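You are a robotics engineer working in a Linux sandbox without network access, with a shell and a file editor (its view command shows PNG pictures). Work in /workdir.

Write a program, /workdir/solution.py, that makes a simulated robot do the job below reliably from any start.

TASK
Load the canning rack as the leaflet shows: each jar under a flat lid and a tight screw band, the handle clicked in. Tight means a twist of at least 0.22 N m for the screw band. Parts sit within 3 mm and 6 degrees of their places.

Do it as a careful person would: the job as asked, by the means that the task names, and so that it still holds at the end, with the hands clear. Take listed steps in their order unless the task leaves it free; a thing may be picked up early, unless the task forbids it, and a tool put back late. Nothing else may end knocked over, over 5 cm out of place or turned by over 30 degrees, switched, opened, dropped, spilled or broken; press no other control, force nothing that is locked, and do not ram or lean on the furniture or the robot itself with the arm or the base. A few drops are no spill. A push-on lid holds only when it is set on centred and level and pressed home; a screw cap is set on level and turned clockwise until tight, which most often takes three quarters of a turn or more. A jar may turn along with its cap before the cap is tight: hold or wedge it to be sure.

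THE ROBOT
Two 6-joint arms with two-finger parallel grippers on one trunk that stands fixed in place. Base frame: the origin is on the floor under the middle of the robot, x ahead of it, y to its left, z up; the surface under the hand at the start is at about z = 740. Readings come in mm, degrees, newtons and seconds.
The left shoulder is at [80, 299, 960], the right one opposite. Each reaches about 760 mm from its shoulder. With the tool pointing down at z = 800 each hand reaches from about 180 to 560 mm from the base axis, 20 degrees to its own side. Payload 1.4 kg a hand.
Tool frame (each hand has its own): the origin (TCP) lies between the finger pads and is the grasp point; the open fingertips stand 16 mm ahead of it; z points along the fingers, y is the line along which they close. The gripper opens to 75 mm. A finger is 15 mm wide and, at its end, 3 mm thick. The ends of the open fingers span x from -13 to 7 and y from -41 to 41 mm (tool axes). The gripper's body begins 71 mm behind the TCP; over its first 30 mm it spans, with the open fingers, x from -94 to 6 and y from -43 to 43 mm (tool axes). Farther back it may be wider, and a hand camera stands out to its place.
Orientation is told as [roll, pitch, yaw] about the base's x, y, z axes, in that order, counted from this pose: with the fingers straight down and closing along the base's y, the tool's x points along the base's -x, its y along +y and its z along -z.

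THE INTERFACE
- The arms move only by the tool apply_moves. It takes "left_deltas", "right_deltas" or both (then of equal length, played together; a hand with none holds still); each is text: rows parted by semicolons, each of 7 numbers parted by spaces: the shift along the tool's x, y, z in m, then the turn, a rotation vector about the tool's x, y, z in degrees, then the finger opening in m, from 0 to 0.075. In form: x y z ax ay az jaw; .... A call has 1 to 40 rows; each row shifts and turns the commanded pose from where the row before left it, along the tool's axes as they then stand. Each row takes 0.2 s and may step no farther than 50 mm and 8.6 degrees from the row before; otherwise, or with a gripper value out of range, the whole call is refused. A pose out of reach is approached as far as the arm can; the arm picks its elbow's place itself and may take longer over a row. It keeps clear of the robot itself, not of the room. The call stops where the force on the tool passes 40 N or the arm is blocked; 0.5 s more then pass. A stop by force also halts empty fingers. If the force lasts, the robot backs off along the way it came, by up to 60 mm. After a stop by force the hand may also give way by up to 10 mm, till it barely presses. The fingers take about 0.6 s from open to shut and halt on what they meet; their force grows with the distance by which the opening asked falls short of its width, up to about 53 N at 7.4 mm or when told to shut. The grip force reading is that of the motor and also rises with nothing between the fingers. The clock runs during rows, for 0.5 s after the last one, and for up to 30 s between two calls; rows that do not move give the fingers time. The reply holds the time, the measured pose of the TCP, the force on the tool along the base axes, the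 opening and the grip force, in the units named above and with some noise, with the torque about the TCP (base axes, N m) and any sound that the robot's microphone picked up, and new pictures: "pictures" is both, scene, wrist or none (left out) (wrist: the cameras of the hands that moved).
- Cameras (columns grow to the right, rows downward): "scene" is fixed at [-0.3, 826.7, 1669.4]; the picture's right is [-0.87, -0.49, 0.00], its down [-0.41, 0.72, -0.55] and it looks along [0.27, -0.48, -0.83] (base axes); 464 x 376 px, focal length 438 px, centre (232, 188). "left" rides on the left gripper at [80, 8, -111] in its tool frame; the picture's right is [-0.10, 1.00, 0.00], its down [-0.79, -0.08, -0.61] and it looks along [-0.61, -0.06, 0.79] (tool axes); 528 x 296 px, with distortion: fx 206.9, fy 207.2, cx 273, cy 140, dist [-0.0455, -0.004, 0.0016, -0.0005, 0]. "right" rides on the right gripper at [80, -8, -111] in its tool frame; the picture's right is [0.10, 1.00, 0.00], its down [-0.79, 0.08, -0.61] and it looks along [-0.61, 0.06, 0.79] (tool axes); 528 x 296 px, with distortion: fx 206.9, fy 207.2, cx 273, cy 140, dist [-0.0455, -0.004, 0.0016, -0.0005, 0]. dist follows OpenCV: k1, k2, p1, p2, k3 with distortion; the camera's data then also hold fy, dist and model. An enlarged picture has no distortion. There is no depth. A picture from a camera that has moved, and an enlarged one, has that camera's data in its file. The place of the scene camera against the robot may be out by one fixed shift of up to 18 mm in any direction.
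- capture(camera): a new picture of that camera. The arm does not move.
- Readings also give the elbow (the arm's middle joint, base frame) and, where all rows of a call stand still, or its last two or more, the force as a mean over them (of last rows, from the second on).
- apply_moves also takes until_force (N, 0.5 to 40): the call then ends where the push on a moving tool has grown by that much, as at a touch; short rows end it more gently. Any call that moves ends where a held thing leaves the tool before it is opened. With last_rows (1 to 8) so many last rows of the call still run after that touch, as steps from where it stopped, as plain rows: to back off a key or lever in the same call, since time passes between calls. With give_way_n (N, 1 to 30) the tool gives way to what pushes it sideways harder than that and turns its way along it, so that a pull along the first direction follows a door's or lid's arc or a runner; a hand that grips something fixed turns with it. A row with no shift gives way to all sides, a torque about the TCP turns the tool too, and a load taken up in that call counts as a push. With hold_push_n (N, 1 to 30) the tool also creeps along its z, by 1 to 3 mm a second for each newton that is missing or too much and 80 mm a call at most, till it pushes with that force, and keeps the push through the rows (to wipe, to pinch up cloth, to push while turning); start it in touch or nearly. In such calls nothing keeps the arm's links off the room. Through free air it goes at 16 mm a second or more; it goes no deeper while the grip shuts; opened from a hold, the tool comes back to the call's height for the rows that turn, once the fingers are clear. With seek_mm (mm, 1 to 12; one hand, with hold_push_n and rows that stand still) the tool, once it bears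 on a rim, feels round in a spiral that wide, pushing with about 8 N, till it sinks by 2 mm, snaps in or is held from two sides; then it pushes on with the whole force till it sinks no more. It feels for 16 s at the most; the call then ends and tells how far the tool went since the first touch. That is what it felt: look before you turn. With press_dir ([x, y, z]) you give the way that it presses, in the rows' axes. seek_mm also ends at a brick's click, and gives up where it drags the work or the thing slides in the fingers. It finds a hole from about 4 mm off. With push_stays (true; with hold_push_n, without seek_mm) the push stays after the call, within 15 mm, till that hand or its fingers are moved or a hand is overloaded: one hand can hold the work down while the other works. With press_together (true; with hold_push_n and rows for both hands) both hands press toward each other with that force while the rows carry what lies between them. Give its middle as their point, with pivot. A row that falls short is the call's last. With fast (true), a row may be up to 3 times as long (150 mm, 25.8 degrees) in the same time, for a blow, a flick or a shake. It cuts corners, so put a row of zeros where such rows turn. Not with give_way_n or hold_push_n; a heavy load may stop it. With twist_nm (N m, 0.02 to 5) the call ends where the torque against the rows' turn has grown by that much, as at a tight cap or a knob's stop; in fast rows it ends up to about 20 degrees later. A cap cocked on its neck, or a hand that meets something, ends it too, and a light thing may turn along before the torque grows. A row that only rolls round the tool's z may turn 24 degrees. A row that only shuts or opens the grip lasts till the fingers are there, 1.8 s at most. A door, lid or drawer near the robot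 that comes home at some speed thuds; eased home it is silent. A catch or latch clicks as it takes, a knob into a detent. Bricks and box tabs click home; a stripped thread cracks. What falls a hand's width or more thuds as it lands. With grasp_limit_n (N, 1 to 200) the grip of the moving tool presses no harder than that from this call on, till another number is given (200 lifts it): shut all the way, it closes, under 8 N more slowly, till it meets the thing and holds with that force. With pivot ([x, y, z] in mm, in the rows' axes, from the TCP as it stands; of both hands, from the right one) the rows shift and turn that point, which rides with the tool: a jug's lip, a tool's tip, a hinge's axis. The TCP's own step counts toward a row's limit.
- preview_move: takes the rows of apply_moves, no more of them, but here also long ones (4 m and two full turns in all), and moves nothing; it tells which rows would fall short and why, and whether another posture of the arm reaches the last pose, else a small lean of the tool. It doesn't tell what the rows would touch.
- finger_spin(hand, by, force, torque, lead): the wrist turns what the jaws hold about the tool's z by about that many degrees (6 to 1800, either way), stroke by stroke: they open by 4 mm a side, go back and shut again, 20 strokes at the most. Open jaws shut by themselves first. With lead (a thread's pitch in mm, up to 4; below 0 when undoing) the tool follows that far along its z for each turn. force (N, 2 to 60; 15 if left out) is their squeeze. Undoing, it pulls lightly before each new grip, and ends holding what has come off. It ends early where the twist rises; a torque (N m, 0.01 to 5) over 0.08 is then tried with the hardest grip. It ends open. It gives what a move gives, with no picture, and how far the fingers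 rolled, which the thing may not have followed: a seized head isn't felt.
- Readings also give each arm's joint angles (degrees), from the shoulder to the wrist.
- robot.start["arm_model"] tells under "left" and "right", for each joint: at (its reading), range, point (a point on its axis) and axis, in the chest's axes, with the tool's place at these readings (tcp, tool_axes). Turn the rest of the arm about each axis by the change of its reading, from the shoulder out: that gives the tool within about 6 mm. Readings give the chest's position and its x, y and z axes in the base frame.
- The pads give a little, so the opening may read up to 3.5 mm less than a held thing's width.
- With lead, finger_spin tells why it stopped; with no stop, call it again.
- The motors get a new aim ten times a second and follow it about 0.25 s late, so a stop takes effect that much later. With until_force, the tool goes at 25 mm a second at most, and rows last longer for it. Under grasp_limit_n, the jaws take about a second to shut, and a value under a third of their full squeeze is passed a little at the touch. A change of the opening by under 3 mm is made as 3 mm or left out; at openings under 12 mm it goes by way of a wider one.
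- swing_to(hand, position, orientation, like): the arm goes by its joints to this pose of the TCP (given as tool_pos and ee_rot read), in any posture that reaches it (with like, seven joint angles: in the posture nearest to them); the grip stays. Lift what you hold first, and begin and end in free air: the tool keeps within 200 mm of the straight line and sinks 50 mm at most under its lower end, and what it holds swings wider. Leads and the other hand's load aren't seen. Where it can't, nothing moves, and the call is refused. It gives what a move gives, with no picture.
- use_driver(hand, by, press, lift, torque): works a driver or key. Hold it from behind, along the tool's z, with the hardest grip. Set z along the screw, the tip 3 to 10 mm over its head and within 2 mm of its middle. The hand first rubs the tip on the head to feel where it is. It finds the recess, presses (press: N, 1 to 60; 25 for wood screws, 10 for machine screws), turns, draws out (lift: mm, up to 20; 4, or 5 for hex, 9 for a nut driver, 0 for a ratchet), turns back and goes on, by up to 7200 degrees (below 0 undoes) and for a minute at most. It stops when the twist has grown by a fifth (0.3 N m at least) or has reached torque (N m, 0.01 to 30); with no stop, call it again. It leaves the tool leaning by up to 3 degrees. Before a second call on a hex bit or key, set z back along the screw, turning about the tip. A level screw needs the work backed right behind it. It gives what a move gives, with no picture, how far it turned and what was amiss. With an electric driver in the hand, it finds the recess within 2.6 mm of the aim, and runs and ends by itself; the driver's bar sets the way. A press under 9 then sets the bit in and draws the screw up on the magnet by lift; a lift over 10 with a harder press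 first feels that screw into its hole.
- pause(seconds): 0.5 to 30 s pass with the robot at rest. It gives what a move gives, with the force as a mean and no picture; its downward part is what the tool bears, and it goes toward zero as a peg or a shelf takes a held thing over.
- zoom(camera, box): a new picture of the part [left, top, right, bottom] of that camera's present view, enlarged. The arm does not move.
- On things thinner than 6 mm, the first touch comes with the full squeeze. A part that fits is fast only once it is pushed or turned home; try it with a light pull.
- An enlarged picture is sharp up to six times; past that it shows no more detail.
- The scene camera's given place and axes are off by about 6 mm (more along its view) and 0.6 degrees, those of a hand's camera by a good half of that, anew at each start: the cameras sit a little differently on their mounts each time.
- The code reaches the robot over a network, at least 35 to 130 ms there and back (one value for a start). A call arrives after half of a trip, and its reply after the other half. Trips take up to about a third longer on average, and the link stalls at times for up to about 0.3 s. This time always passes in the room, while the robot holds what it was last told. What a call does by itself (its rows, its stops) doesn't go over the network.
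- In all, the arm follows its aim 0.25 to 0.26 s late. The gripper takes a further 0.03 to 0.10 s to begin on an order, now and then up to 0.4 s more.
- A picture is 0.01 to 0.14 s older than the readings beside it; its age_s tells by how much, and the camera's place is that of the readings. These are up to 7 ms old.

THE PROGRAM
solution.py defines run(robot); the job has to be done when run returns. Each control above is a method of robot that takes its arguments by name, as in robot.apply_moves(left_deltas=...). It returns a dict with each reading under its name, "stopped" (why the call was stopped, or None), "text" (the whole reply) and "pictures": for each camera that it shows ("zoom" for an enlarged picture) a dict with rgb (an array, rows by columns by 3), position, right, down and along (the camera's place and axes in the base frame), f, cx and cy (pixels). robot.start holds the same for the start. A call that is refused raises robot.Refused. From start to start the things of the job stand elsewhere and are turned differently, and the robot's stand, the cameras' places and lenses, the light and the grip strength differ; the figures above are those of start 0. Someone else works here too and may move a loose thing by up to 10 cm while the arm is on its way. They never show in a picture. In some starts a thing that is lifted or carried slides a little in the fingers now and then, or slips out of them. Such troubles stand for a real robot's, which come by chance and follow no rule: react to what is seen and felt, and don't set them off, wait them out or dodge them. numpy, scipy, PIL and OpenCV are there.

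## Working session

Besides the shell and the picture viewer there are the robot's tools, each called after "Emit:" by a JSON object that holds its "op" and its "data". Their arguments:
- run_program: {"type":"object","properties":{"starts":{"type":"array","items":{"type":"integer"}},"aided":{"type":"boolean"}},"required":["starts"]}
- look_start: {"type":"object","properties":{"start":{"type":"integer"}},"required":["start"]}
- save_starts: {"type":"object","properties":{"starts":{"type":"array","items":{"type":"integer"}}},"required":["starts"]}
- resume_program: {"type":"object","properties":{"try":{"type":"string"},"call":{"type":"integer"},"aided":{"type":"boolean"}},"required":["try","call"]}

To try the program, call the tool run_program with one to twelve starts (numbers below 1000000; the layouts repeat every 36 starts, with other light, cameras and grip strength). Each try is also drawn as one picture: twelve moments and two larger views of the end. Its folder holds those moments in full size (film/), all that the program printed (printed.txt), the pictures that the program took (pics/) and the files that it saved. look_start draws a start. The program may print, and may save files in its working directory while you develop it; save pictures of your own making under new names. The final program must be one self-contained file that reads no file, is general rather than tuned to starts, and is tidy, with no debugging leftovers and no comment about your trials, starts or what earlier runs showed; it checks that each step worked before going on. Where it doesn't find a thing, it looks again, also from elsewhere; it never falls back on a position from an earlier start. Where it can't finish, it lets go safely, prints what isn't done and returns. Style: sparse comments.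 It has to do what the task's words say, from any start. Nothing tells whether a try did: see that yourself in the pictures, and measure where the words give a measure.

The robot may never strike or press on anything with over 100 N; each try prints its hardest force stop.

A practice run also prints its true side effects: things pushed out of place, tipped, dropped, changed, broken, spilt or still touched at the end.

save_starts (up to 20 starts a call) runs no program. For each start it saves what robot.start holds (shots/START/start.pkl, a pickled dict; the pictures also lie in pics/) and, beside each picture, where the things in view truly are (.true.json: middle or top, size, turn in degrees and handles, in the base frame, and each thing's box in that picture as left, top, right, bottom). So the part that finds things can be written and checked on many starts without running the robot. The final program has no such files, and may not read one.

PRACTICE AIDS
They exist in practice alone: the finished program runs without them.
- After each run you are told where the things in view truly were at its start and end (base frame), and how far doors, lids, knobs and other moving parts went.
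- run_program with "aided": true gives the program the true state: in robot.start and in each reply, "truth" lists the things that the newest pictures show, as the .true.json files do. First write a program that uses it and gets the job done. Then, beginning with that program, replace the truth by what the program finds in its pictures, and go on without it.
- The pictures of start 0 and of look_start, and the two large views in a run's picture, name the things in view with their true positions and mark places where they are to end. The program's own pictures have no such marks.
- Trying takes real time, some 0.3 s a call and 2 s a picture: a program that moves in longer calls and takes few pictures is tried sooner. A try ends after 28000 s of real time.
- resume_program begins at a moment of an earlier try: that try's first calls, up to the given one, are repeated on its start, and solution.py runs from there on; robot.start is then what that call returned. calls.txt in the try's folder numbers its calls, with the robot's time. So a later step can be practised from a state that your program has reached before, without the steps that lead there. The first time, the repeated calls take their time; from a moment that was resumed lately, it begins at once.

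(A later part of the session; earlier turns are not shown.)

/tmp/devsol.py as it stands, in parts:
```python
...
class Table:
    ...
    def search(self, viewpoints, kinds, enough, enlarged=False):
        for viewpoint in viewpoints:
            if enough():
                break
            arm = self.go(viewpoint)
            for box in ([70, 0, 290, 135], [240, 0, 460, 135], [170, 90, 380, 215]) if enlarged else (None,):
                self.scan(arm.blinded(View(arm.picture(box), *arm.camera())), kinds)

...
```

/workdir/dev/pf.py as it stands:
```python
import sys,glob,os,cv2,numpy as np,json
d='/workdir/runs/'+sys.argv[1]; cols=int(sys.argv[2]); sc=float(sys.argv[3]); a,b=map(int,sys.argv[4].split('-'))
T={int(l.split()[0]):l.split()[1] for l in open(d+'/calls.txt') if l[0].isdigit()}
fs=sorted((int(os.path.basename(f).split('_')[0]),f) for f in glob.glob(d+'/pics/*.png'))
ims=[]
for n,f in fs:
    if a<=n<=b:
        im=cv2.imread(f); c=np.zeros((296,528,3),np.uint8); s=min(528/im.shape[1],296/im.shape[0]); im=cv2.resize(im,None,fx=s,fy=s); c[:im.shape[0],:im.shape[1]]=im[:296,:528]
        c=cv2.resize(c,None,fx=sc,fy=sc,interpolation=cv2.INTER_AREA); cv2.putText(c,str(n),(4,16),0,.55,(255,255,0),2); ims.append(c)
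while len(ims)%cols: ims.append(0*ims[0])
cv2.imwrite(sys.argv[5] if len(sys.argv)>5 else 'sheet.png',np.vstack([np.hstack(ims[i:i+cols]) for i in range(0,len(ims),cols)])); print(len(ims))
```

View /tmp/s126.png

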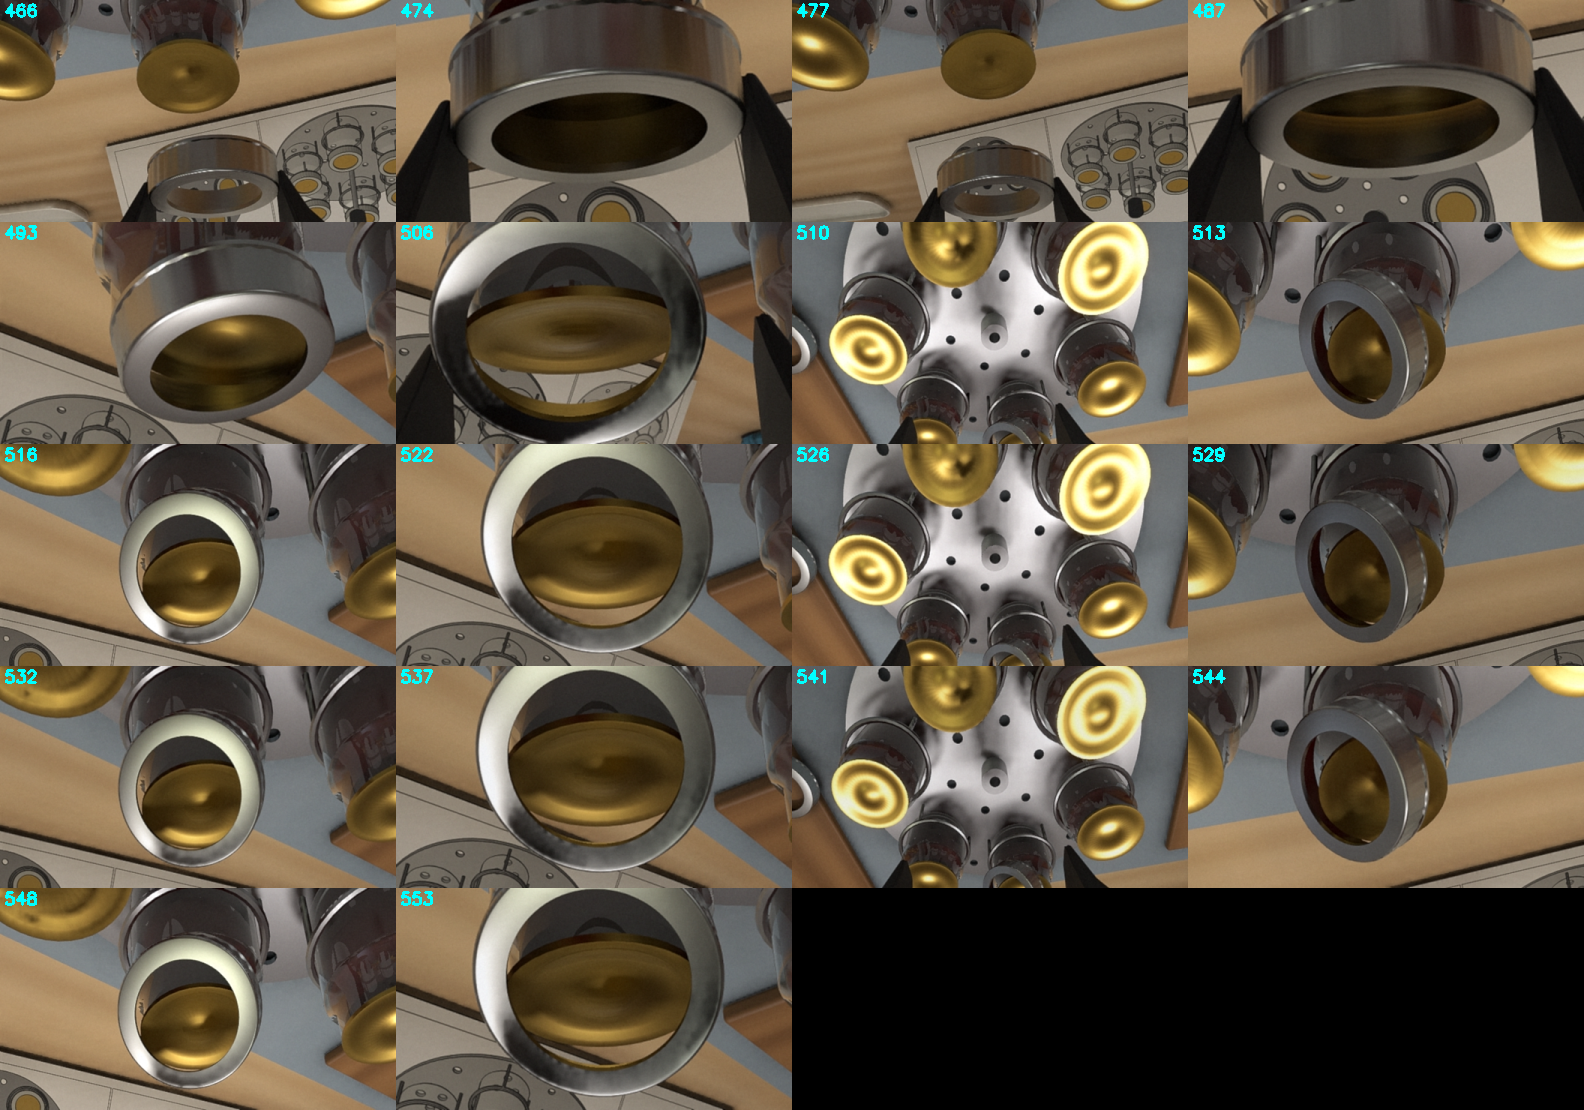

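```bash
cd /workdir/runs; ls 039_start36; grep -n -A12 "strokes" 039_start36/*.txt | head -50; cat > /tmp/ln.py <<'E'
import glob,re,numpy as np
rows=[]
for d in sorted(glob.glob('/workdir/runs/03[4589]_*')):
    fs=[f for f in glob.glob(d+'/*.txt') if 'log' in f or 'printed' in f]
    txt=max((open(f).read() for f in fs),key=len).splitlines()
    last=None; first=False; dep=None
    for i,l in enumerate(txt):
        if ' depth ' in l and 'land' not in l: dep=l
        if 'strokes' in l: first=True
        if 'identify band' in l: last=l
        if 'band height' in l and last:
            v=[float(x) for x in re.findall(r'-?\d+\.?\d*',last.split('lean')[1])]
            h=[float(x) for x in re.findall(r'-?\d+\.?\d*',l.split('band height')[1])]
            rows.append((np.hypot(v[0],v[1]),first,h[0],d[-11:],i,last.strip(),dep))
            first=False
a=np.array([r[0] for r in rows if r[1]]); b=np.array([r[0] for r in rows if not r[1]])
print(len(a),np.percentile(a,[50,75,90,95,98,100])); print(len(b),np.percentile(b,[50,75,90,95,98,100]))
print(np.percentile([r[2] for r in rows if r[1]],[0,5,25,50,75,95,100]))
for r in sorted(rows,key=lambda r:-r[0])[:25]: print('%.1f'%r[0],*r[1:])
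E
python3 /tmp/ln.py
```

```text
calls.txt
film
film.png
log.pkl
notes.txt
pics
printed.txt
solution.py
states.pkl
039_start36/notes.txt:232:342 418s strokes 5 190.00
039_start36/notes.txt-233-342 418s travel 1 0.00 [22.6 12.0]
039_start36/notes.txt-234-   identify band [478.7 250.1 830.1] [-2.3 -1.0 -1.3] share 0.98/0.5 lean [-0.10 -0.27 0.00]
039_start36/notes.txt-235-345 422s band height 4.24 0.00
039_start36/notes.txt-236-347 424s regrip [-0.51 1.03 -0.88]
039_start36/notes.txt-237-349 432s stroke [-0.52 -0.18 -0.49] [0.05 -0.14 0.06]
039_start36/notes.txt-238-   identify band [477.9 249.9 827.1] [-0.87 -0.19 -0.42] share 0.95/0.5 lean [0.15 0.05 0.00]
039_start36/notes.txt-239-354 440s band height 1.29 2.95
039_start36/notes.txt-240-354 440s regrip [0.45 1.11 0.68]
039_start36/notes.txt-241-356 448s stroke [0.46 -0.12 -0.66] [0.07 0.20 0.09]
039_start36/notes.txt-242-   identify band [478.3 248.9 824.9] [0.48 -1.04 -0.36] share 0.93/0.5 lean [0.12 0.07 0.00]
039_start36/notes.txt-243-361 456s band height -0.92 5.16
039_start36/notes.txt-244-362 457s regrip [-0.37 -0.18 1.09]
--
039_start36/notes.txt:276:404 518s strokes 5 190.00
039_start36/notes.txt-277-404 518s travel 1 0.00 [21.5 12.0]
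039_start36/notes.txt-278-   identify band [475.0 335.0 830.0] [-2.4 -0.9 -1.4] share 0.97/0.5 lean [0.36 0.06 0.00]
039_start36/notes.txt-279-407 522s band height 4.12 0.00
039_start36/notes.txt-280-409 524s regrip [0.6 0.0 1.5]
039_start36/notes.txt-281-411 532s stroke [0.10 0.58 -0.26] [-0.02 0.12 0.04]
039_start36/notes.txt-282-   identify band [475.2 335.0 827.1] [0.26 -0.03 -0.36] share 0.99/0.5 lean [0.29 -0.05 0.00]
039_start36/notes.txt-283-416 541s band height 1.22 2.90
039_start36/notes.txt-284-418 543s regrip [-0.16 -0.76 0.55]
039_start36/notes.txt-285-420 551s stroke [-0.75 0.67 -0.97] [0.12 0.13 0.15]
039_start36/notes.txt-286-   identify band [474.7 334.6 824.8] [-0.58 -0.38 -0.34] share 0.99/0.5 lean [0.23 0.01 0.00]
039_start36/notes.txt-287-425 560s band height -1.03 5.14
039_start36/notes.txt-288-425 560s regrip [-0.13 0.00 -0.09]
--
039_start36/notes.txt:317:465 619s strokes 5 190.00
039_start36/notes.txt-318-465 619s travel 1 0.00 [23.9 12.0]
039_start36/notes.txt-319-   identify band [407.0 204.5 830.2] [-2.3 -1.0 -1.1] share 0.91/0.5 lean [-0.19 0.06 0.00]
039_start36/notes.txt-320-468 624s band height 4.39 0.00
039_start36/notes.txt-321-471 627s regrip [-1.1 -0.4 -1.6]
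039_start36/notes.txt-322-473 634s stroke [-0.17 0.97 -0.06] [-0.04 -0.24 0.05]
039_start36/notes.txt-323-   identify band [405.8 205.1 827.1] [-1.16 0.54 -0.59] share 0.92/0.5 lean [0.21 -0.19 0.00]
039_start36/notes.txt-324-478 642s band height 1.27 3.12
039_start36/notes.txt-325-478 642s regrip [0.58 0.26 -0.20]
039_start36/notes.txt-326-480 650s stroke [0.16 -0.68 -1.07] [0.02 0.12 0.10]
039_start36/notes.txt-327-   identify band [405.9 203.5 825.0] [0.1 -1.6 -0.4] share 0.94/0.5 lean [-0.00 -0.21 0.00]
039_start36/notes.txt-328-485 658s band height -0.82 5.21
039_start36/notes.txt-329-487 660s regrip [-0.18 0.10 0.46]
--
039_start36/notes.txt:365:534 726s strokes 5 190.00
039_start36/notes.txt-366-534 726s travel 1 0.00 [24.0 12.0]
039_start36/notes.txt-367-   identify band [399.6 374.7 830.6] [-2.5 -0.6 -0.7] share 1.00/0.5 lean [0.17 -0.17 0.00]
039_start36/notes.txt-368-537 731s band height 4.79 0.00
039_start36/notes.txt-369-539 733s regrip [0.06 0.03 0.96]
039_start36/notes.txt-370-541 740s stroke [-0.39 1.43 -0.19] [-0.07 0.17 0.05]
039_start36/notes.txt-371-   identify band [399.3 374.7 827.5] [-0.30 -0.06 -0.61] share 0.99/0.5 lean [0.43 -0.03 0.00]
039_start36/notes.txt-372-546 750s band height 1.65 3.14Traceback (most recent call last):
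  File "/tmp/ln.py", line 17, in <module>
    print(len(a),np.percentile(a,[50,75,90,95,98,100])); print(len(b),np.percentile(b,[50,75,90,95,98,100]))
                 ~~~~~~~~~~~~~^^^^^^^^^^^^^^^^^^^^^^^^
    return _quantile_unchecked(
        a, q, axis, out, overwrite_input, method, keepdims, weights)
    return _ureduce(a,
                    func=_quantile_ureduce_func,
    ...<5 lines>...
                    overwrite_input=overwrite_input,
                    method=method)
    r = func(a, **kwargs)
    result = _quantile(arr,
                       quantiles=q,
    ...<2 lines>...
                       out=out,
                       weights=wgt)
    slices_having_nans = np.isnan(arr[-1, ...])
                                  ~~~^^^^^^^^^
IndexError: index -1 is out of bounds for axis 0 with size 0
```

```bash
cd /workdir/runs; sed -i "s/if 'log' in f or 'printed' in f/if 'notes' in f/; s/    txt=max/    if not fs: continue\n    txt=max/" /tmp/ln.py; python3 /tmp/ln.py | cut -c1-260; grep -h -E "righted" -B3 -A4 03[4589]_*/notes.txt | grep -v identify | head -120 | cut -c1-140
```

```text
259 [ 0.34205263  0.4905057   0.62022788  0.70220963  1.08680969 10.60188662]
825 [0.27856777 0.41593269 0.54433441 0.61116276 0.68938687 3.98246155]
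[1.85  2.746 3.655 4.17  4.685 5.495 7.86 ]
10.6 True 7.86 039_start44 477 identify band [410.4 331.5 832.8] [4.0 0.6 2.4] share 0.87/0.5 lean [-0.2 10.6 0.0] 728 1071s   depth 2.31 1.55 
4.0 False -4.8 38_start107 328 identify band [599.4 219.0 820.7] [-1.1 2.0 -1.9] share 0.51/0.5 lean [1.9 -3.5 -0.0] 521 697s   depth 5.44 2.63 
3.6 True 4.04 039_start55 254 identify band [490.8 336.0 829.9] [-0.50 -0.12 -1.46] share 0.65/0.5 lean [-3.6 -0.5 0.1] 376 493s   depth 7.10 0.29 
3.6 True 5.25 38_start105 449 identify band [387.0 353.0 830.7] [-1.9 0.3 -0.3] share 0.70/0.5 lean [-3.6 -0.3 0.0] 683 975s   depth 5.50 2.89 
2.8 True 3.46 38_start105 593 identify band [347.2 277.8 828.9] [-2.8 0.6 -2.0] share 0.70/0.5 lean [-2.8 0.1 0.3] 899 1272s   depth 6.02 2.66 
2.5 True 2.63 038_start45 430 identify band [362.3 301.2 828.8] [-3.5 -0.8 -2.9] share 0.68/0.5 lean [-2.5 -0.1 0.3] 640 947s   depth 6.33 1.53 
2.4 False -3.26 034_start54 279 identify band [617.0 254.7 822.6] [2.1 3.0 -3.0] share 0.68/0.5 lean [-2.0 1.3 0.0] 440 549s   depth 5.94 2.09 
2.3 False -2.89 38_start107 324 identify band [600.6 216.9 822.6] [4.4 4.4 -2.6] share 0.60/0.5037184578181577 lean [-2.2 0.8 0.0] 521 697s   depth 5.44 2.63 
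2.1 False -2.59 034_start74 328 identify band [648.9 305.2 823.6] [2.7 3.0 -2.5] share 0.57/0.5 lean [-1.4 1.6 0.0] 517 652s   depth 4.99 4.08 
1.1 True 4.4 034_start65 498 identify band [251.7 288.4 830.5] [4.9 -0.1 -1.1] share 0.95/0.5 lean [-0.60 -0.92 0.00] 745 1078s   depth 6.22 3.51 
1.1 False -1.17 039_start59 353 identify band [322.4 101.7 824.6] [0.71 -0.37 0.00] share 0.91/0.5 lean [0.47 -0.97 0.00] 499 700s   depth 6.13 0.48 
1.0 True 6.04 38_start105 351 identify band [392.5 205.2 831.5] [-3.3 -0.5 0.5] share 0.87/0.5 lean [-0.99 -0.27 0.00] 534 756s   depth 6.07 2.66 
1.0 False -0.51 034_start65 510 identify band [250.6 285.9 825.6] [-1.4 -1.9 0.1] share 0.95/0.5 lean [-0.94 -0.38 0.00] 745 1078s   depth 6.22 3.51 
1.0 False -1.21 35_start101 358 identify band [398.1 296.0 824.7] [0.2 -1.5 0.2] share 0.95/0.5 lean [0.95 -0.05 0.00] 505 668s   depth 4.87 0.80 
0.9 False -0.78 039_start59 357 identify band [322.2 101.7 825.0] [-0.24 0.03 0.39] share 0.91/0.5 lean [0.25 -0.86 0.00] 499 700s   depth 6.13 0.48 
0.9 True 3.82 38_start106 436 identify band [346.5 115.2 830.5] [-1.6 0.2 -1.7] share 0.92/0.5 lean [-0.71 0.49 0.00] 684 968s   depth 5.54 4.06 
0.8 False 1.27 039_start59 349 identify band [321.7 102.0 827.0] [-0.20 0.61 0.18] share 0.89/0.5 lean [0.18 -0.83 0.00] 499 700s   depth 6.13 0.48 
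0.8 False -1.69 039_start41 426 identify band [463.6 114.6 824.4] [1.36 0.44 0.02] share 0.82/0.5 lean [0.08 -0.81 0.00] 624 826s   depth 5.75 0.81 
0.8 False -0.67 034_start65 533 identify band [251.3 285.4 825.4] [0.05 0.11 -0.01] share 0.97/0.5 lean [-0.79 -0.19 0.00] 745 1078s   depth 6.22 3.51 
0.8 True 5.09 038_start57 509 identify band [402.5 175.0 830.3] [-3.0 1.4 -0.4] share 0.92/0.5 lean [-0.52 -0.60 0.00] 791 1116s   depth 5.54 2.76 
0.8 True 2.6 034_start32 248 identify band [524.6 247.3 829.4] [4.4 -0.7 -1.9] share 0.96/0.5 lean [0.77 -0.16 0.00] 367 502s   depth 5.08 4.47 
0.8 True 4.82 039_start58 239 identify band [391.1 147.7 830.9] [-1.37 0.65 -0.68] share 0.90/0.5 lean [-0.69 -0.34 0.00] 341 420s   depth 5.85 0.63 
0.8 True 5.83 38_start105 253 identify band [477.6 210.3 831.3] [-3.1 0.7 0.3] share 0.84/0.5 lean [-0.75 -0.05 0.00] 378 504s   depth 5.68 2.26 
0.7 False -1.42 039_start59 450 identify band [249.7 147.8 824.3] [-0.47 0.59 -0.40] share 0.95/0.5 lean [0.19 -0.72 0.00] 640 928s   depth 6.35 1.15 
0.7 False -0.7 35_start101 259 identify band [403.9 211.1 825.2] [0.26 -0.42 0.13] share 0.94/0.5 lean [0.49 0.56 0.00] 369 473s   depth 6.37 0.20 
335 410s hook 0.00 29.71 [-0.6 -1.2 -2.9] 96.54
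336 412s   drawn [-3.4 0.0 -3.5]
337 413s   level [-5.9 0.1 -6.3]
338 415s   righted [-3.1 -0.7 -6.8]
339 415s hold [-1.5 -0.0 7.8] [-1.5 -0.0 7.7] 0.99 [-0.12 -0.54 0.00]
339 415s   depth 6.76 0.55 
342 418s == 5 (3 3 3 3 3 4)
342 418s strokes 5 190.00
--
397 510s hook 0.00 14.66 [-0.9 0.8 -2.6] 75.47
398 512s   drawn [-4.0 0.3 -3.1]
399 513s   level [-8.2 -0.2 -5.4]
400 514s   righted [-5.5 -0.1 -6.0]
401 514s hold [-1.2 0.0 4.8] [-1.3 -0.0 5.2] 0.99 [-0.1 -1.8 0.0]
401 514s   depth 6.23 1.78 
404 518s == 0 (4 3 3 3 3 5)
404 518s strokes 5 190.00
--
458 611s hook 0.00 9.88 [-1.4 -0.3 -3.3] 89.29
459 613s   drawn [-3.2 0.8 -3.8]
460 614s   level [-7.4 0.2 -6.3]
461 616s   righted [-3.8 -0.5 -7.0]
462 616s hold [-0.6 -0.0 5.7] [-0.6 -0.0 5.6] 0.94 [-0.02 -0.39 -0.00]
462 616s   depth 6.97 0.39 
465 619s == 4 (5 3 3 3 4 5)
465 619s strokes 5 190.00
--
527 719s hook 0.00 10.19 [-1.9 1.0 -3.1] 92.23
528 720s   drawn [-4.0 -0.2 -3.9]
529 722s   level [-7.2 -0.5 -5.7]
530 723s   righted [-4.5 -0.5 -6.7]
531 723s hold [0.5 0.0 6.8] [0.6 0.0 6.5] 0.97 [0.4 -1.8 0.0]
531 723s   depth 6.54 1.84 
534 726s == 1 (5 4 3 3 5 5)
534 726s strokes 5 190.00
--
778 1086s hook 0.00 9.84 [-1.6 -0.2 -3.4] 115.55
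779 1088s   drawn [-3.4 -0.7 -3.8]
780 1089s   level [-5.1 0.6 -6.4]
781 1090s   righted [-2.5 0.7 -7.0]
782 1090s hold [-0.0 0.1 7.1] [0.1 0.1 6.6] 0.93 [0.61 -0.60 -0.00]
782 1090s   depth 6.74 0.85 
785 1094s == 2 (5 5 4 5 5 5)
785 1094s strokes 5 190.00
--
550 711s hook 0.00 10.26 [-0.51 0.84 -1.01] 62.17
551 712s   drawn [-4.8 1.0 -1.6]
552 714s   level [-4.8 0.7 -5.9]
553 715s   righted [-3.7 0.4 -5.5]
554 715s hold [-0.3 -0.0 6.2] [-0.7 -0.1 6.7] 0.98 [0.61 -0.29 0.00]
554 715s   depth 5.72 0.68 
557 720s == 0 (4 3 3 3 3 5)
557 720s strokes 5 190.00
--
620 822s hook 0.00 10.44 [-1.13 0.23 -0.89] 49.88
621 823s   drawn [-5.6 -0.1 -1.7]
622 825s   level [-8.6 -0.5 -4.6]
623 826s   righted [-7.1 -0.6 -5.0]
624 826s hold [2.0 0.1 3.7] [0.6 -0.1 5.5] 0.92 [-0.51 -0.62 0.00]
624 826s   depth 5.75 0.81 
627 829s == 4 (5 3 3 3 4 5)
627 829s strokes 5 190.00
--
699 956s hook 0.00 10.56 [-0.1 1.3 -1.9] 75.81
700 957s   drawn [-4.1 0.5 -2.8]
701 959s   level [-4.8 0.9 -5.5]
702 960s   righted [-4.2 0.8 -5.8]
703 960s hold [1.0 -0.0 6.1] [0.5 -0.0 6.7] 0.98 [0.50 -1.50 -0.00]
703 960s   depth 5.98 1.58 
706 963s == 1 (5 4 3 3 5 5)
706 963s strokes 5 190.00
--
792 1101s hook 0.00 10.77 [-0.41 -0.93 -1.44] 89.66
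793 1102s   drawn [-6.3 -0.0 -1.8]
794 1104s   level [-8.9 -0.5 -4.2]
795 1105s   righted [-3.5 -0.1 -5.6]
796 1105s hold [-0.7 0.0 6.0] [-1.2 0.0 6.6] 0.88 [0.04 -0.21 -0.00]
796 1105s   depth 5.74 0.22 
799 1108s == 3 (5 5 3 4 5 5)
799 1108s strokes 5 190.00
--
871 1224s hook 0.00 15.01 [-2.1 0.7 -2.5] 104.21
872 1226s   drawn [-3.9 0.1 -3.4]
873 1227s   level [-6.5 0.8 -5.6]
874 1228s   righted [-3.3 0.6 -6.4]
875 1228s hold [0.2 0.0 5.8] [0.0 -0.1 6.1] 0.91 [-0.08 -0.57 -0.00]
875 1228s   depth 6.42 0.57 
878 1232s == 2 (5 5 4 5 5 5)
878 1232s strokes 5 190.00
--
334 421s hook 0.00 37.73 [-0.9 -0.3 -2.0] 86.10
335 422s   drawn [-4.9 -0.6 -2.1]
336 424s   level [-7.5 -0.2 -4.9]
337 426s   righted [-1.8 1.3 -6.4]
338 426s hold [-1.5 0.1 8.2] [-1.8 0.0 8.3] 0.92 [0.07 -0.50 -0.00]
338 426s   depth 6.23 0.50 
341 429s == 5 (3 3 3 3 3 4)
341 429s strokes 10 190.00
--
403 534s hook 0.00 23.94 [-1.3 0.5 -2.4] 59.60
404 535s   drawn [-3.9 0.9 -2.9]
405 536s   level [-6.7 0.1 -5.6]
406 538s   righted [-5.8 -0.1 -6.2]
407 538s hold [-3.2 0.1 5.0] [-2.7 0.1 4.4] 0.83 [0.1 -2.1 -0.0]
407 538s   depth 6.00 2.13 
410 541s == 0 (4 3 3 3 3 5)
410 541s strokes 5 190.00
--
468 640s hook 0.00 9.85 [0.55 -0.21 -1.18] 59.38
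469 642s   drawn [-5.8 1.3 -3.1]
470 643s   level [-8.1 -0.2 -5.5]
471 644s   righted [-2.9 0.3 -7.0]
472 644s hold [1.4 0.1 7.4] [1.6 0.1 7.0] 0.84 [0.19 -0.84 -0.00]
472 644s   depth 6.76 0.86 
475 648s == 4 (5 3 3 3 4 5)
475 648s strokes 5 190.00
--
557 786s hook 0.00 9.70 [0.6 0.3 -2.3] 63.41
558 787s   drawn [-4.7 0.2 -2.6]
559 789s   level [-5.3 0.1 -5.8]
```

```bash
cd /workdir/runs; cat > /tmp/ln2.py <<'E'
import glob,re,numpy as np
N=lambda s:[float(x) for x in re.findall(r'-?\d+\.?\d*',s)]
rows=[]
for d in sorted(glob.glob('/workdir/runs/0[34]*_*')):
    try: txt=open(d+'/notes.txt').read().splitlines()
    except: continue
    for i,l in enumerate(txt):
        m=re.search(r's   depth (-?[\d.]+) ([\d.]+)',l)
        if m:
            dep,lean=float(m[1]),float(m[2])
            prev=[x for x in txt[max(0,i-9):i] if re.search('hook|drawn|level|righted|wiggled',x)]
            j=max(n for n,x in enumerate(prev) if 'hook' in x) if any('hook' in x for x in prev) else 0
            nxt=[x for x in txt[i+1:i+7] if re.search('identify|TROUBLE|strokes',x)][:2]
            if dep<4.7 or lean>4.6: rows.append((dep,lean,d[14:],i,' | '.join(re.sub(r'^\d+ \d+s +','',x) for x in prev[j:]),' -> '.join(re.sub(r'^\d+ \d+s +','',x).strip() for x in nxt)))
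for r in sorted(rows,key=lambda r:-r[0]):
    if r[0]>-0.5: print(*r)
E
python3 /tmp/ln2.py | cut -c1-330; sed -n 465,500p 039_start44/notes.txt | cut -c1-170
```

```text
6.05 5.11 034_start74 224 hook 0.00 45.51 [-1.3 -1.1 -3.5] 52.89 | drawn [-4.9 -0.2 -2.8] | level [-7.3 0.8 -5.6] identify lid [662.8 221.1 824.5] [4.6 1.0 1.1] share 0.85/0.5 lean [0.3 -5.4 0.0]
5.29 5.22 038_start64 499 hook 0.00 9.33 [-1.6 -0.7 -3.2] 98.50 | drawn [-3.1 -0.1 -3.7] | level [-7.0 -0.5 -5.5] strokes 5 190.00 -> identify band [373.3 239.9 830.5] [-2.5 -0.3 -0.8] share 0.98/0.5 lean [0.30 0.12 0.00]
5.13 5.29 034_start54 237 hook 0.00 37.81 [-1.8 0.5 -3.5] 59.08 | drawn [-4.3 0.4 -3.6] | level [-10.0 -0.7 -5.2] identify lid [622.0 254.6 823.1] [4.4 0.8 0.1] share 0.96/0.5 lean [-0.1 -4.6 0.0]
5.11 5.05 038_start50 220 hook 0.00 29.81 [-0.9 -0.5 -2.6] 100.28 | drawn [-3.4 0.3 -3.6] | level [-7.0 0.9 -5.4] strokes 5 190.00 -> identify band [452.8 127.4 820.1] [-0.1 -3.7 -11.2] share 0.60/0.85 lean [0.37 0.20 0.00]
4.92 6.24 031_start23 451 hook 0.00 10.42 [0.20 0.92 -0.46] 116.55 | drawn [-6.4 -0.3 -4.3] | level [-10.3 -0.8 -4.6] strokes 5 190.00 -> identify band [326.6 270.6 830.5] [7.4 4.2 -1.5] share 0.98/0.5 lean [0.10 0.22 0.00]
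4.86 5.63 038_start43 410 hook 0.00 10.50 [-2.1 -0.1 -2.7] 59.92 | drawn [-3.5 0.4 -3.5] | level [-8.5 1.7 -4.4] | wiggled [-8.5 1.2 -4.9] strokes 5 190.00 -> identify band [480.1 315.9 830.6] [-0.31 1.35 -0.98] share 0.92/0.5 lean [0.57 0.34 0.00]
4.69 3.18 035_start48 253 hook 0.00 38.04 [-0.8 0.5 -2.0] 81.89 | drawn [-3.7 -0.0 -2.5] | level [-7.2 0.3 -4.8] strokes 10 190.00 -> identify band [527.9 127.7 830.3] [3.0 -2.1 -1.2] share 0.97/0.5 lean [-0.12 -0.00 0.00]
4.64 7.51 035_start88 279 hook 0.00 33.62 [-0.2 -0.7 -2.8] 61.88 | drawn [-2.9 -1.8 -6.0] | level [-8.2 -1.3 -4.6] strokes 20 125.00 -> identify band [580.3 218.7 841.6] [1.5 -18.2 6.8] share 0.67/0.68 lean [1.2 -8.9 0.8]
4.61 4.14 038_start64 395 hook 0.00 9.81 [-1.8 -0.8 -1.9] 76.46 | drawn [-0.6 0.2 -2.3] | level [-4.0 -0.4 -4.2] | wiggled [-4.3 0.1 -4.6] strokes 5 190.00 -> identify band [447.2 282.4 830.4] [-2.6 0.4 -0.9] share 0.98/0.5 lean [0.49 -0.17 0.00]
4.57 2.31 031_start21 260 hook 0.00 34.25 [0.43 0.03 0.46] 68.09 | drawn [-3.0 0.4 -1.8] | level [-5.5 -0.0 -4.8] strokes 25 160.00 -> identify band [539.6 122.1 829.8] [1.7 -0.6 -1.2] share 0.95/0.5 lean [-0.03 -0.19 0.00]
4.56 2.22 039_start49 290 hook 0.00 10.28 [-1.6 -0.3 -1.9] 88.02 | drawn [-3.3 0.8 -4.4] | level [-7.3 1.5 -3.8] | righted [-2.6 0.7 -4.5] | wiggled [-2.3 1.7 -4.5] strokes 5 190.00 -> identify band [363.6 111.2 829.9] [-1.9 1.1 -1.1] share 0.95/0.5 lean [-0.42 0.36 0.00]
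4.55 3.74 035_start88 323 hook 0.00 29.97 [-0.7 -0.2 -1.8] 53.93 | drawn [-3.3 0.1 -1.8] | level [-6.7 -0.5 -4.4] | wiggled [-6.3 -2.2 -4.6] strokes 25 130.00 -> identify band [587.3 237.6 829.1] [4.4 -0.3 -1.0] share 1.02/0.5 lean [0.37 -0.17 0.00]
4.54 3.97 038_start43 309 hook 0.00 29.63 [-0.6 0.9 -3.0] 60.71 | drawn [-3.9 -0.5 -2.8] | level [-7.1 1.6 -4.7] strokes 15 170.00 -> identify band [564.7 323.6 830.1] [-0.17 -0.97 -1.46] share 0.99/0.5 lean [0.35 0.06 0.00]
4.5 3.17 034_start54 350 hook 0.00 24.54 [-0.5 1.0 -2.6] 53.68 | drawn [-2.6 0.3 -2.5] | level [-6.4 -0.7 -4.7] strokes 10 190.00 -> identify band [564.0 323.3 829.0] [3.5 1.3 -1.6] share 0.99/0.5 lean [0.38 0.16 0.00]
4.49 1.92 035_start40 430 hook 0.00 10.35 [1.13 0.66 -0.62] 95.63 | drawn [-0.9 0.3 -1.6] | level [-1.5 0.3 -4.5] | wiggled [-1.5 -0.2 -4.4] strokes 5 190.00 -> identify band [347.4 141.1 829.7] [1.44 -0.98 -1.30] share 0.92/0.5 lean [-0.21 -0.14 0.00]
4.43 4.21 031_start21 342 hook 0.00 10.53 [1.13 -0.23 0.58] 51.50 | drawn [-5.3 -0.3 -1.4] | level [-8.2 -0.4 -3.5] | wiggled [-8.1 -0.4 -3.5] strokes 5 190.00 -> identify band [456.8 109.8 829.6] [5.3 -0.5 -2.3] share 0.87/0.5 lean [-0.28 -0.15 0.00]
4.34 0.73 038_start37 240 hook 0.00 64.67 [-0.8 -1.8 0.3] 88.67 | drawn [-0.75 -0.87 -0.12] | drawn [-7.9 0.6 -1.8] | level [-11.7 0.3 -4.3] | wiggled [-12.2 0.6 -4.3] strokes 10 190.00 -> identify band [535.4 267.4 848.2] [-2.2 -14.4 17.3] share 0.52/0.85 lean [3.1 -0.6 -0.1]
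4.31 3.9 035_start102 359 hook 0.00 33.75 [0.6 -0.2 -2.5] 55.05 | drawn [-3.1 0.5 -2.4] | level [-5.4 0.3 -4.5] | wiggled [-5.4 0.8 -4.3] strokes 30 130.00 -> identify band [549.9 81.7 828.8] [2.0 -3.4 -1.6] share 0.98/0.5 lean [0.06 -0.25 0.00]
4.07 6.12 034_start65 352 hook 0.00 9.56 [1.0 0.5 2.5] 115.54 | drawn [-7.4 -1.3 -3.3] | level [-11.1 -0.8 -4.2] | wiggled [-11.0 -1.0 -4.3] strokes 5 190.00 -> identify band [322.1 335.1 830.0] [6.7 1.3 -1.9] share 0.99/0.5 lean [0.36 -0.03 0.00]
3.67 2.3 035_start101 432 hook 0.00 10.73 [-1.8 0.7 2.2] 109.04 | drawn [-0.60 0.82 1.20] | level [-5.2 0.3 -2.0] | wiggled [-5.0 0.4 -2.4] strokes 5 190.00 -> identify band [332.1 165.2 829.5] [1.43 -1.41 -0.98] share 0.89/0.5 lean [0.33 -0.35 0.00]
3.58 7.16 031_start24 265 hook 0.00 20.69 [0.90 1.16 -0.67] 90.98 | drawn [-3.5 0.7 -1.7] | level [-5.9 0.4 -3.9] | wiggled [-5.8 -0.8 -3.5] identify lid [448.0 265.1 822.6] [-3.4 0.8 -1.1] share 0.99/0.5 lean [0.2 1.8 0.0]
3.25 0.64 035_start42 346 hook 0.00 29.85 [1.40 -0.65 1.48] 93.53 | drawn [1.6 0.9 1.4] | level [-0.7 0.8 -3.0] | wiggled [-0.3 0.2 -3.4] identify lid [484.0 270.5 825.3] [-5.9 1.6 1.6] share 0.92/0.5016735179160688 lean [2.0 6.4 0.0]
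2.31 1.55 039_start44 472 hook 0.00 45.94 [-2.1 0.0 -2.3] 132.50 | drawn [-3.1 0.1 -1.7] | level [-0.4 0.9 -2.1] | wiggled [-0.6 1.4 -2.3] strokes 5 190.00 -> identify band [410.4 331.5 832.8] [4.0 0.6 2.4] share 0.87/0.5 lean [-0.2 10.6 0.0]
1.41 8.84 034_start52 448 hook 0.00 14.89 [1.6 -0.7 1.4] 77.41 | drawn [-3.5 0.5 2.3] identify lid [438.8 152.8 823.4] [-3.9 0.3 0.2] share 0.93/0.5 lean [-0.5 1.5 0.0]
0.89 1.33 031_start23 238 hook 0.00 46.12 [2.9 -0.9 3.2] 115.09 | drawn [-1.2 -1.8 0.0] | level [0.2 -2.1 -1.2] | wiggled [1.8 -1.7 -1.1] identify lid [392.3 135.6 824.5] [-3.3 -1.3 1.3] share 0.99/0.5 lean [0.4 5.1 0.0]
0.89 0.99 039_start36 491 hook 0.00 39.24 [3.0 0.4 2.1] 132.56 | drawn [1.3 0.2 2.2] | drawn [0.9 -0.2 2.0] | drawn [-0.2 -0.2 1.8] | level [-0.73 -0.77 -1.14] | wiggled [0.10 -0.79 -0.97] identify lid [329.7 328.1 822.9] [-0.7 -1.7 -0.1] share 0.84/0.5 lean [0.36 -0.62 0.00]
0.57 0.89 031_start22 507 hook 0.00 6.61 [-0.7 -1.3 -3.0] 119.93 | drawn [-3.4 0.1 -2.3] | level [-3.5 -0.4 0.5] | wiggled [-2.9 -0.1 0.4] identify lid [243.9 147.4 823.6] [-0.29 -0.08 0.85] share 0.92/0.5 lean [2.5 -1.3 0.0]
0.53 0.31 031_start22 517 hook 0.00 6.58 [-0.35 0.11 -1.05] 120.06 | drawn [-2.2 -1.6 -1.7] | level [-2.4 1.0 0.3] | wiggled [-1.7 1.1 0.2] identify lid [242.9 148.3 824.0] [-1.28 0.84 1.23] share 0.91/0.5 lean [3.3 -1.9 0.0]
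0.36 0.31 031_start20 483 hook 0.00 46.18 [3.5 -0.3 3.1] 135.93 | drawn [-0.2 -2.3 0.1] | level [1.6 -2.1 -0.3] | wiggled [3.0 -1.9 -0.4] identify lid [336.8 287.4 823.1] [-0.97 -1.20 0.40] share 1.00/0.5 lean [-0.36 -0.36 0.00]
0.24 2.88 031_start22 406 hook 0.00 9.84 [-0.46 0.46 -0.50] 118.54 | drawn [-1.6 1.2 0.3] | level [-1.28 0.25 1.06] | wiggled [-0.74 0.90 0.77] identify lid [319.2 276.5 822.6] [-0.0 2.3 -0.2] share 0.97/0.5 lean [0.0 1.6 0.0]
0.22 0.75 031_start20 493 hook 0.00 47.66 [4.3 -0.8 3.8] 136.50 | drawn [0.6 -2.9 0.4] | level [2.4 -2.0 -0.4] | wiggled [3.2 -1.8 -0.3] identify lid [336.7 288.3 823.4] [-1.07 -0.28 0.67] share 1.00/0.5 lean [-0.35 -0.48 0.00]
0.19 0.38 031_start22 396 hook 0.00 9.14 [0.22 -0.21 -1.08] 117.42 | drawn [-1.8 -0.7 -0.3] | level [-2.7 -0.7 1.3] | wiggled [-2.3 -1.4 0.8] identify lid [318.6 276.0 822.2] [-0.6 1.8 -0.5] share 0.96/0.5 lean [-1.22 1.30 0.00]
0.11 0.04 035_start101 477 hook 0.00 1.35 [0.33 -0.45 0.63] 108.86 | drawn [-3.8 -0.7 0.4] | level [-2.7 -0.2 1.3] | wiggled [-2.6 -0.4 1.1] identify lid [321.0 332.8 822.7] [-2.2 -1.0 -0.4] share 0.90/0.5 lean [-2.4 1.5 0.0]
0.07 7.9 035_start101 628 hook 0.00 3.98 [1.4 0.0 2.1] 123.95 | drawn [1.6 -0.2 2.5] identify lid [255.5 203.8 820.9] [-0.9 1.2 -2.2] share 0.92/0.5 lean [-0.3 1.9 0.0]
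-0.05 7.87 035_start101 636 hook 0.00 4.14 [1.6 -0.1 2.1] 124.48 | drawn [1.8 -0.1 2.4] identify lid [255.4 203.9 821.0] [-1.0 1.3 -2.2] share 0.95/0.5 lean [-0.3 2.0 0.0]
-0.08 7.74 035_start101 618 hook 0.00 3.68 [-0.5 1.1 2.4] 124.43 | drawn [2.9 -0.2 2.5] TROUBLE the band does not go over its lid -> identify lid [255.9 204.2 821.2] [-0.5 1.6 -1.9] share 0.95/0.5 lean [-0.1 2.1 0.0]
-0.15 8.4 035_start101 652 hook 0.00 3.80 [-0.5 -1.6 2.1] 124.46 | drawn [-0.4 -0.2 2.5] identify lid [255.1 203.8 821.3] [-1.3 1.2 -1.8] share 0.95/0.5 lean [-0.0 2.2 0.0]
-0.17 1.37 035_start101 580 hook 0.00 1.00 [0.94 -0.14 0.80] 121.72 | drawn [0.95 -0.18 1.00] | level [1.4 0.3 1.7] | wiggled [1.7 0.1 1.7] identify lid [255.1 204.0 821.6] [-1.27 1.45 -1.50] share 0.95/0.5 lean [0.0 1.9 0.0]
-0.19 1.7 031_start20 515 hook 0.00 45.49 [1.9 -3.6 3.7] 135.25 | drawn [0.7 -2.5 1.9] | level [2.1 -3.4 0.1] | wiggled [2.6 -3.4 0.1] identify lid [337.1 290.6 823.0] [-0.7 2.1 0.3] share 0.97/0.5 lean [-0.24 -0.47 0.00]
-0.19 0.42 031_start22 436 hook 0.00 15.13 [1.20 1.11 -1.15] 123.26 | drawn [-0.97 0.03 -0.49] | level [0.44 0.31 0.61] | wiggled [1.25 0.49 0.59] identify lid [318.4 276.0 823.5] [-0.8 1.8 0.7] share 1.00/0.5 lean [0.03 1.42 0.00]
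-0.22 7.81 035_start101 660 hook 0.00 4.10 [4.5 -0.4 2.6] 124.20 | drawn [2.4 -0.4 2.6] identify lid [255.1 204.0 821.2] [-1.2 1.5 -1.9] share 0.92/0.5 lean [-0.0 2.0 0.0]
-0.23 5.57 031_start20 505 hook 0.00 48.50 [1.3 1.8 0.9] 139.83 | drawn [-0.71 -1.21 -0.55] | level [2.8 1.2 -1.7] | wiggled [3.4 1.7 -1.7] identify lid [338.5 288.8 823.3] [0.66 0.28 0.60] share 0.98/0.5 lean [-0.29 -0.57 0.00]
-0.28 0.29 031_start22 416 hook 0.00 13.52 [-0.12 1.38 -0.53] 122.49 | drawn [-0.81 -1.29 -0.07] | level [-1.6 0.9 1.4] | wiggled [-0.92 -0.05 1.05] identify lid [319.0 276.5 823.2] [-0.2 2.3 0.4] share 1.00/0.5 lean [0.22 1.22 0.00]
-0.29 10.05 035_start101 293 hook 0.00 32.61 [2.5 1.3 4.0] 124.31 | drawn [1.9 0.6 2.3] identify lid [393.6 297.5 823.3] [-5.4 2.4 0.2] share 1.00/0.5 lean [1.3 5.5 0.0]
-0.29 1.33 035_start101 610 hook 0.00 3.09 [2.4 -0.5 0.7] 122.91 | drawn [-0.83 -0.02 0.59] | level [1.9 -0.2 1.5] | wiggled [2.2 0.2 1.3] identify lid [255.5 203.8 820.8] [-0.9 1.3 -2.3] share 0.95/0.5 lean [0.2 2.2 0.0]
-0.33 0.28 035_start101 487 hook 0.00 2.60 [0.54 -0.30 0.47] 110.73 | drawn [0.21 0.41 0.47] | level [1.0 -0.6 1.6] | wiggled [1.2 -0.7 1.5] identify lid [321.4 333.0 822.7] [-1.9 -0.7 -0.4] share 0.91/0.5 lean [-2.8 1.3 0.0]
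-0.34 0.66 038_start64 385 hook 0.00 9.80 [0.6 0.3 -2.0] 73.68 | drawn [-4.2 -0.4 -1.7] | level [-5.2 -0.4 0.4] | wiggled [-5.2 0.4 0.2] identify lid [446.9 283.2 821.9] [-2.9 1.3 -1.1] share 0.94/0.5 lean [0.33 0.28 0.00]
-0.4 0.29 031_start22 426 hook 0.00 14.17 [0.22 -1.23 0.41] 122.88 | drawn [-0.89 1.31 0.91] | level [-0.06 -1.22 0.82] | wiggled [0.18 -0.43 1.09] identify lid [318.7 276.4 823.2] [-0.5 2.2 0.4] share 0.99/0.5 lean [0.3 1.6 0.0]
-0.4 1.11 034_start65 398 hook 0.00 0.78 [1.24 -0.18 -0.66] 121.27 | drawn [-2.6 -0.0 -0.5] | level [-2.1 -0.6 1.0] | wiggled [-2.2 -0.2 0.6] identify lid [255.9 204.6 822.2] [-0.7 2.5 -0.9] share 1.01/0.5 lean [0.4 1.9 0.0]
-0.43 6.54 035_start101 285 hook 0.00 25.56 [0.68 0.89 0.10] 115.00 | drawn [-0.30 -0.18 0.93] | level [1.5 0.7 0.6] | wiggled [2.0 0.0 0.6] identify lid [397.3 296.8 823.0] [-1.7 1.7 -0.1] share 1.00/0.5 lean [1.0 3.1 0.0]
-0.47 0.19 035_start101 590 hook 0.00 1.44 [1.0 1.6 1.4] 122.67 | drawn [1.0 -0.5 1.7] | level [1.1 1.8 2.6] | wiggled [1.7 0.9 2.4] identify lid [256.8 203.8 820.8] [0.4 1.3 -2.3] share 0.94/0.5 lean [0.4 2.5 0.0]
721 1062s hold [-1.4 0.0 8.2] [-3.0 -0.0 10.6] 0.89 [0.07 0.11 -0.00]
   identify lid [409.6 331.5 822.2] [3.2 0.7 0.0] share 0.99/0.5 lean [1.16 1.40 0.00]
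721 1062s target lid [3.2 0.7 0.0] 1.82 None
724 1066s hook 0.00 45.94 [-2.1 0.0 -2.3] 132.50
725 1067s   drawn [-3.1 0.1 -1.7]
726 1069s   level [-0.4 0.9 -2.1]
727 1071s   wiggled [-0.6 1.4 -2.3]
728 1071s hold [-1.3 0.2 8.2] [10.7 4.7 1.0] 0.42 [-3.9 -7.6 0.1]
728 1071s   depth 2.31 1.55 
731 1074s == 2 (5 5 4 5 5 5)
731 1074s strokes 5 190.00
731 1074s travel 1 0.00 [24.0 12.0]
   identify band [410.4 331.5 832.8] [4.0 0.6 2.4] share 0.87/0.5 lean [-0.2 10.6 0.0]
734 1080s band height 7.86 0.00
736 1082s regrip [0.35 1.16 1.02]
738 1089s stroke [-9.3 -1.2 1.5] [0.06 -0.06 0.10]
   identify band [403.6 330.0 829.8] [-6.8 -1.5 -0.5] share 1.00/0.5171983373095393 lean [0.29 -0.14 0.00]
743 1098s band height 4.85 3.01
746 1102s regrip [-1.6 -0.6 0.5]
748 1110s stroke [1.7 1.6 -1.0] [0.02 -0.20 0.09]
   identify band [404.0 330.9 827.4] [0.42 0.94 -0.60] share 0.99/0.5 lean [0.10 -0.21 0.00]
753 1119s band height 2.46 5.40
754 1121s regrip [-0.76 -0.77 0.20]
756 1128s stroke [0.1 1.3 -2.6] [0.02 -0.23 0.11]
   identify band [403.9 331.5 824.8] [-0.1 0.5 -2.6] share 1.00/0.5 lean [0.17 -0.13 0.00]
761 1137s band height -0.10 7.96
762 1139s regrip [0.4 -0.0 1.6]
764 1146s stroke [0.33 -1.36 -0.58] [-0.02 -0.01 0.11]
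   identify band [404.0 329.3 824.8] [0.1 -2.2 -0.1] share 1.00/0.5 lean [0.10 -0.16 0.00]
769 1155s band height -0.16 8.02
769 1155s wedge plan 5 1.00 80.00
770 1157s regrip [0.69 0.42 -0.28]
771 1158s before 
773 1162s wedge -14.00 12.39 0.15 
774 1163s wedge -18.00 13.96 0.30 
775 1164s wedge -22.00 15.14 0.42 
```

```bash
cd /workdir/dev; python3 pf.py 041_start98 4 0.75 520-560 /tmp/s98.png; awk '$1>=524 && $1<=545' /workdir/runs/041_start98/calls.txt | cut -c1-150; ls /workdir/runs/041_start98; cat /workdir/runs/041_start98/printed.txt | head -30
```

```text
12
524 743.0 s apply_moves
525 744.4 s apply_moves
526 745.6 s apply_moves
527 746.9 s apply_moves
528 751.3 s apply_moves
529 752.4 s apply_moves
530 753.5 s apply_moves
531 754.7 s apply_moves
532 759.2 s apply_moves
533 760.0 s swing_to
534 760.2 s capture
535 762.3 s apply_moves
536 763.2 s swing_to
537 763.3 s capture
538 765.8 s apply_moves
539 766.6 s swing_to
540 766.8 s capture
541 768.9 s apply_moves
542 769.7 s swing_to
543 769.9 s capture
544 772.0 s apply_moves
545 772.8 s swing_to
calls.txt
film
film.png
pics
printed.txt
solution.py
Setback: the band can't be lined up with its jar.
Setback: the lying jar is out of reach.
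Setback: the lying jar is out of reach.
Setback: the lying jar is out of reach.
Setback: the lying jar is out of reach.
Setback: the lying jar is out of reach.
Setback: the lying jar is out of reach.
Setback: the lying jar is out of reach.
Not done, as the lying jar is out of reach. Still left: 1 jars to load, 1 lids to set on, 5 bands to screw tight, the handle to click in.
```

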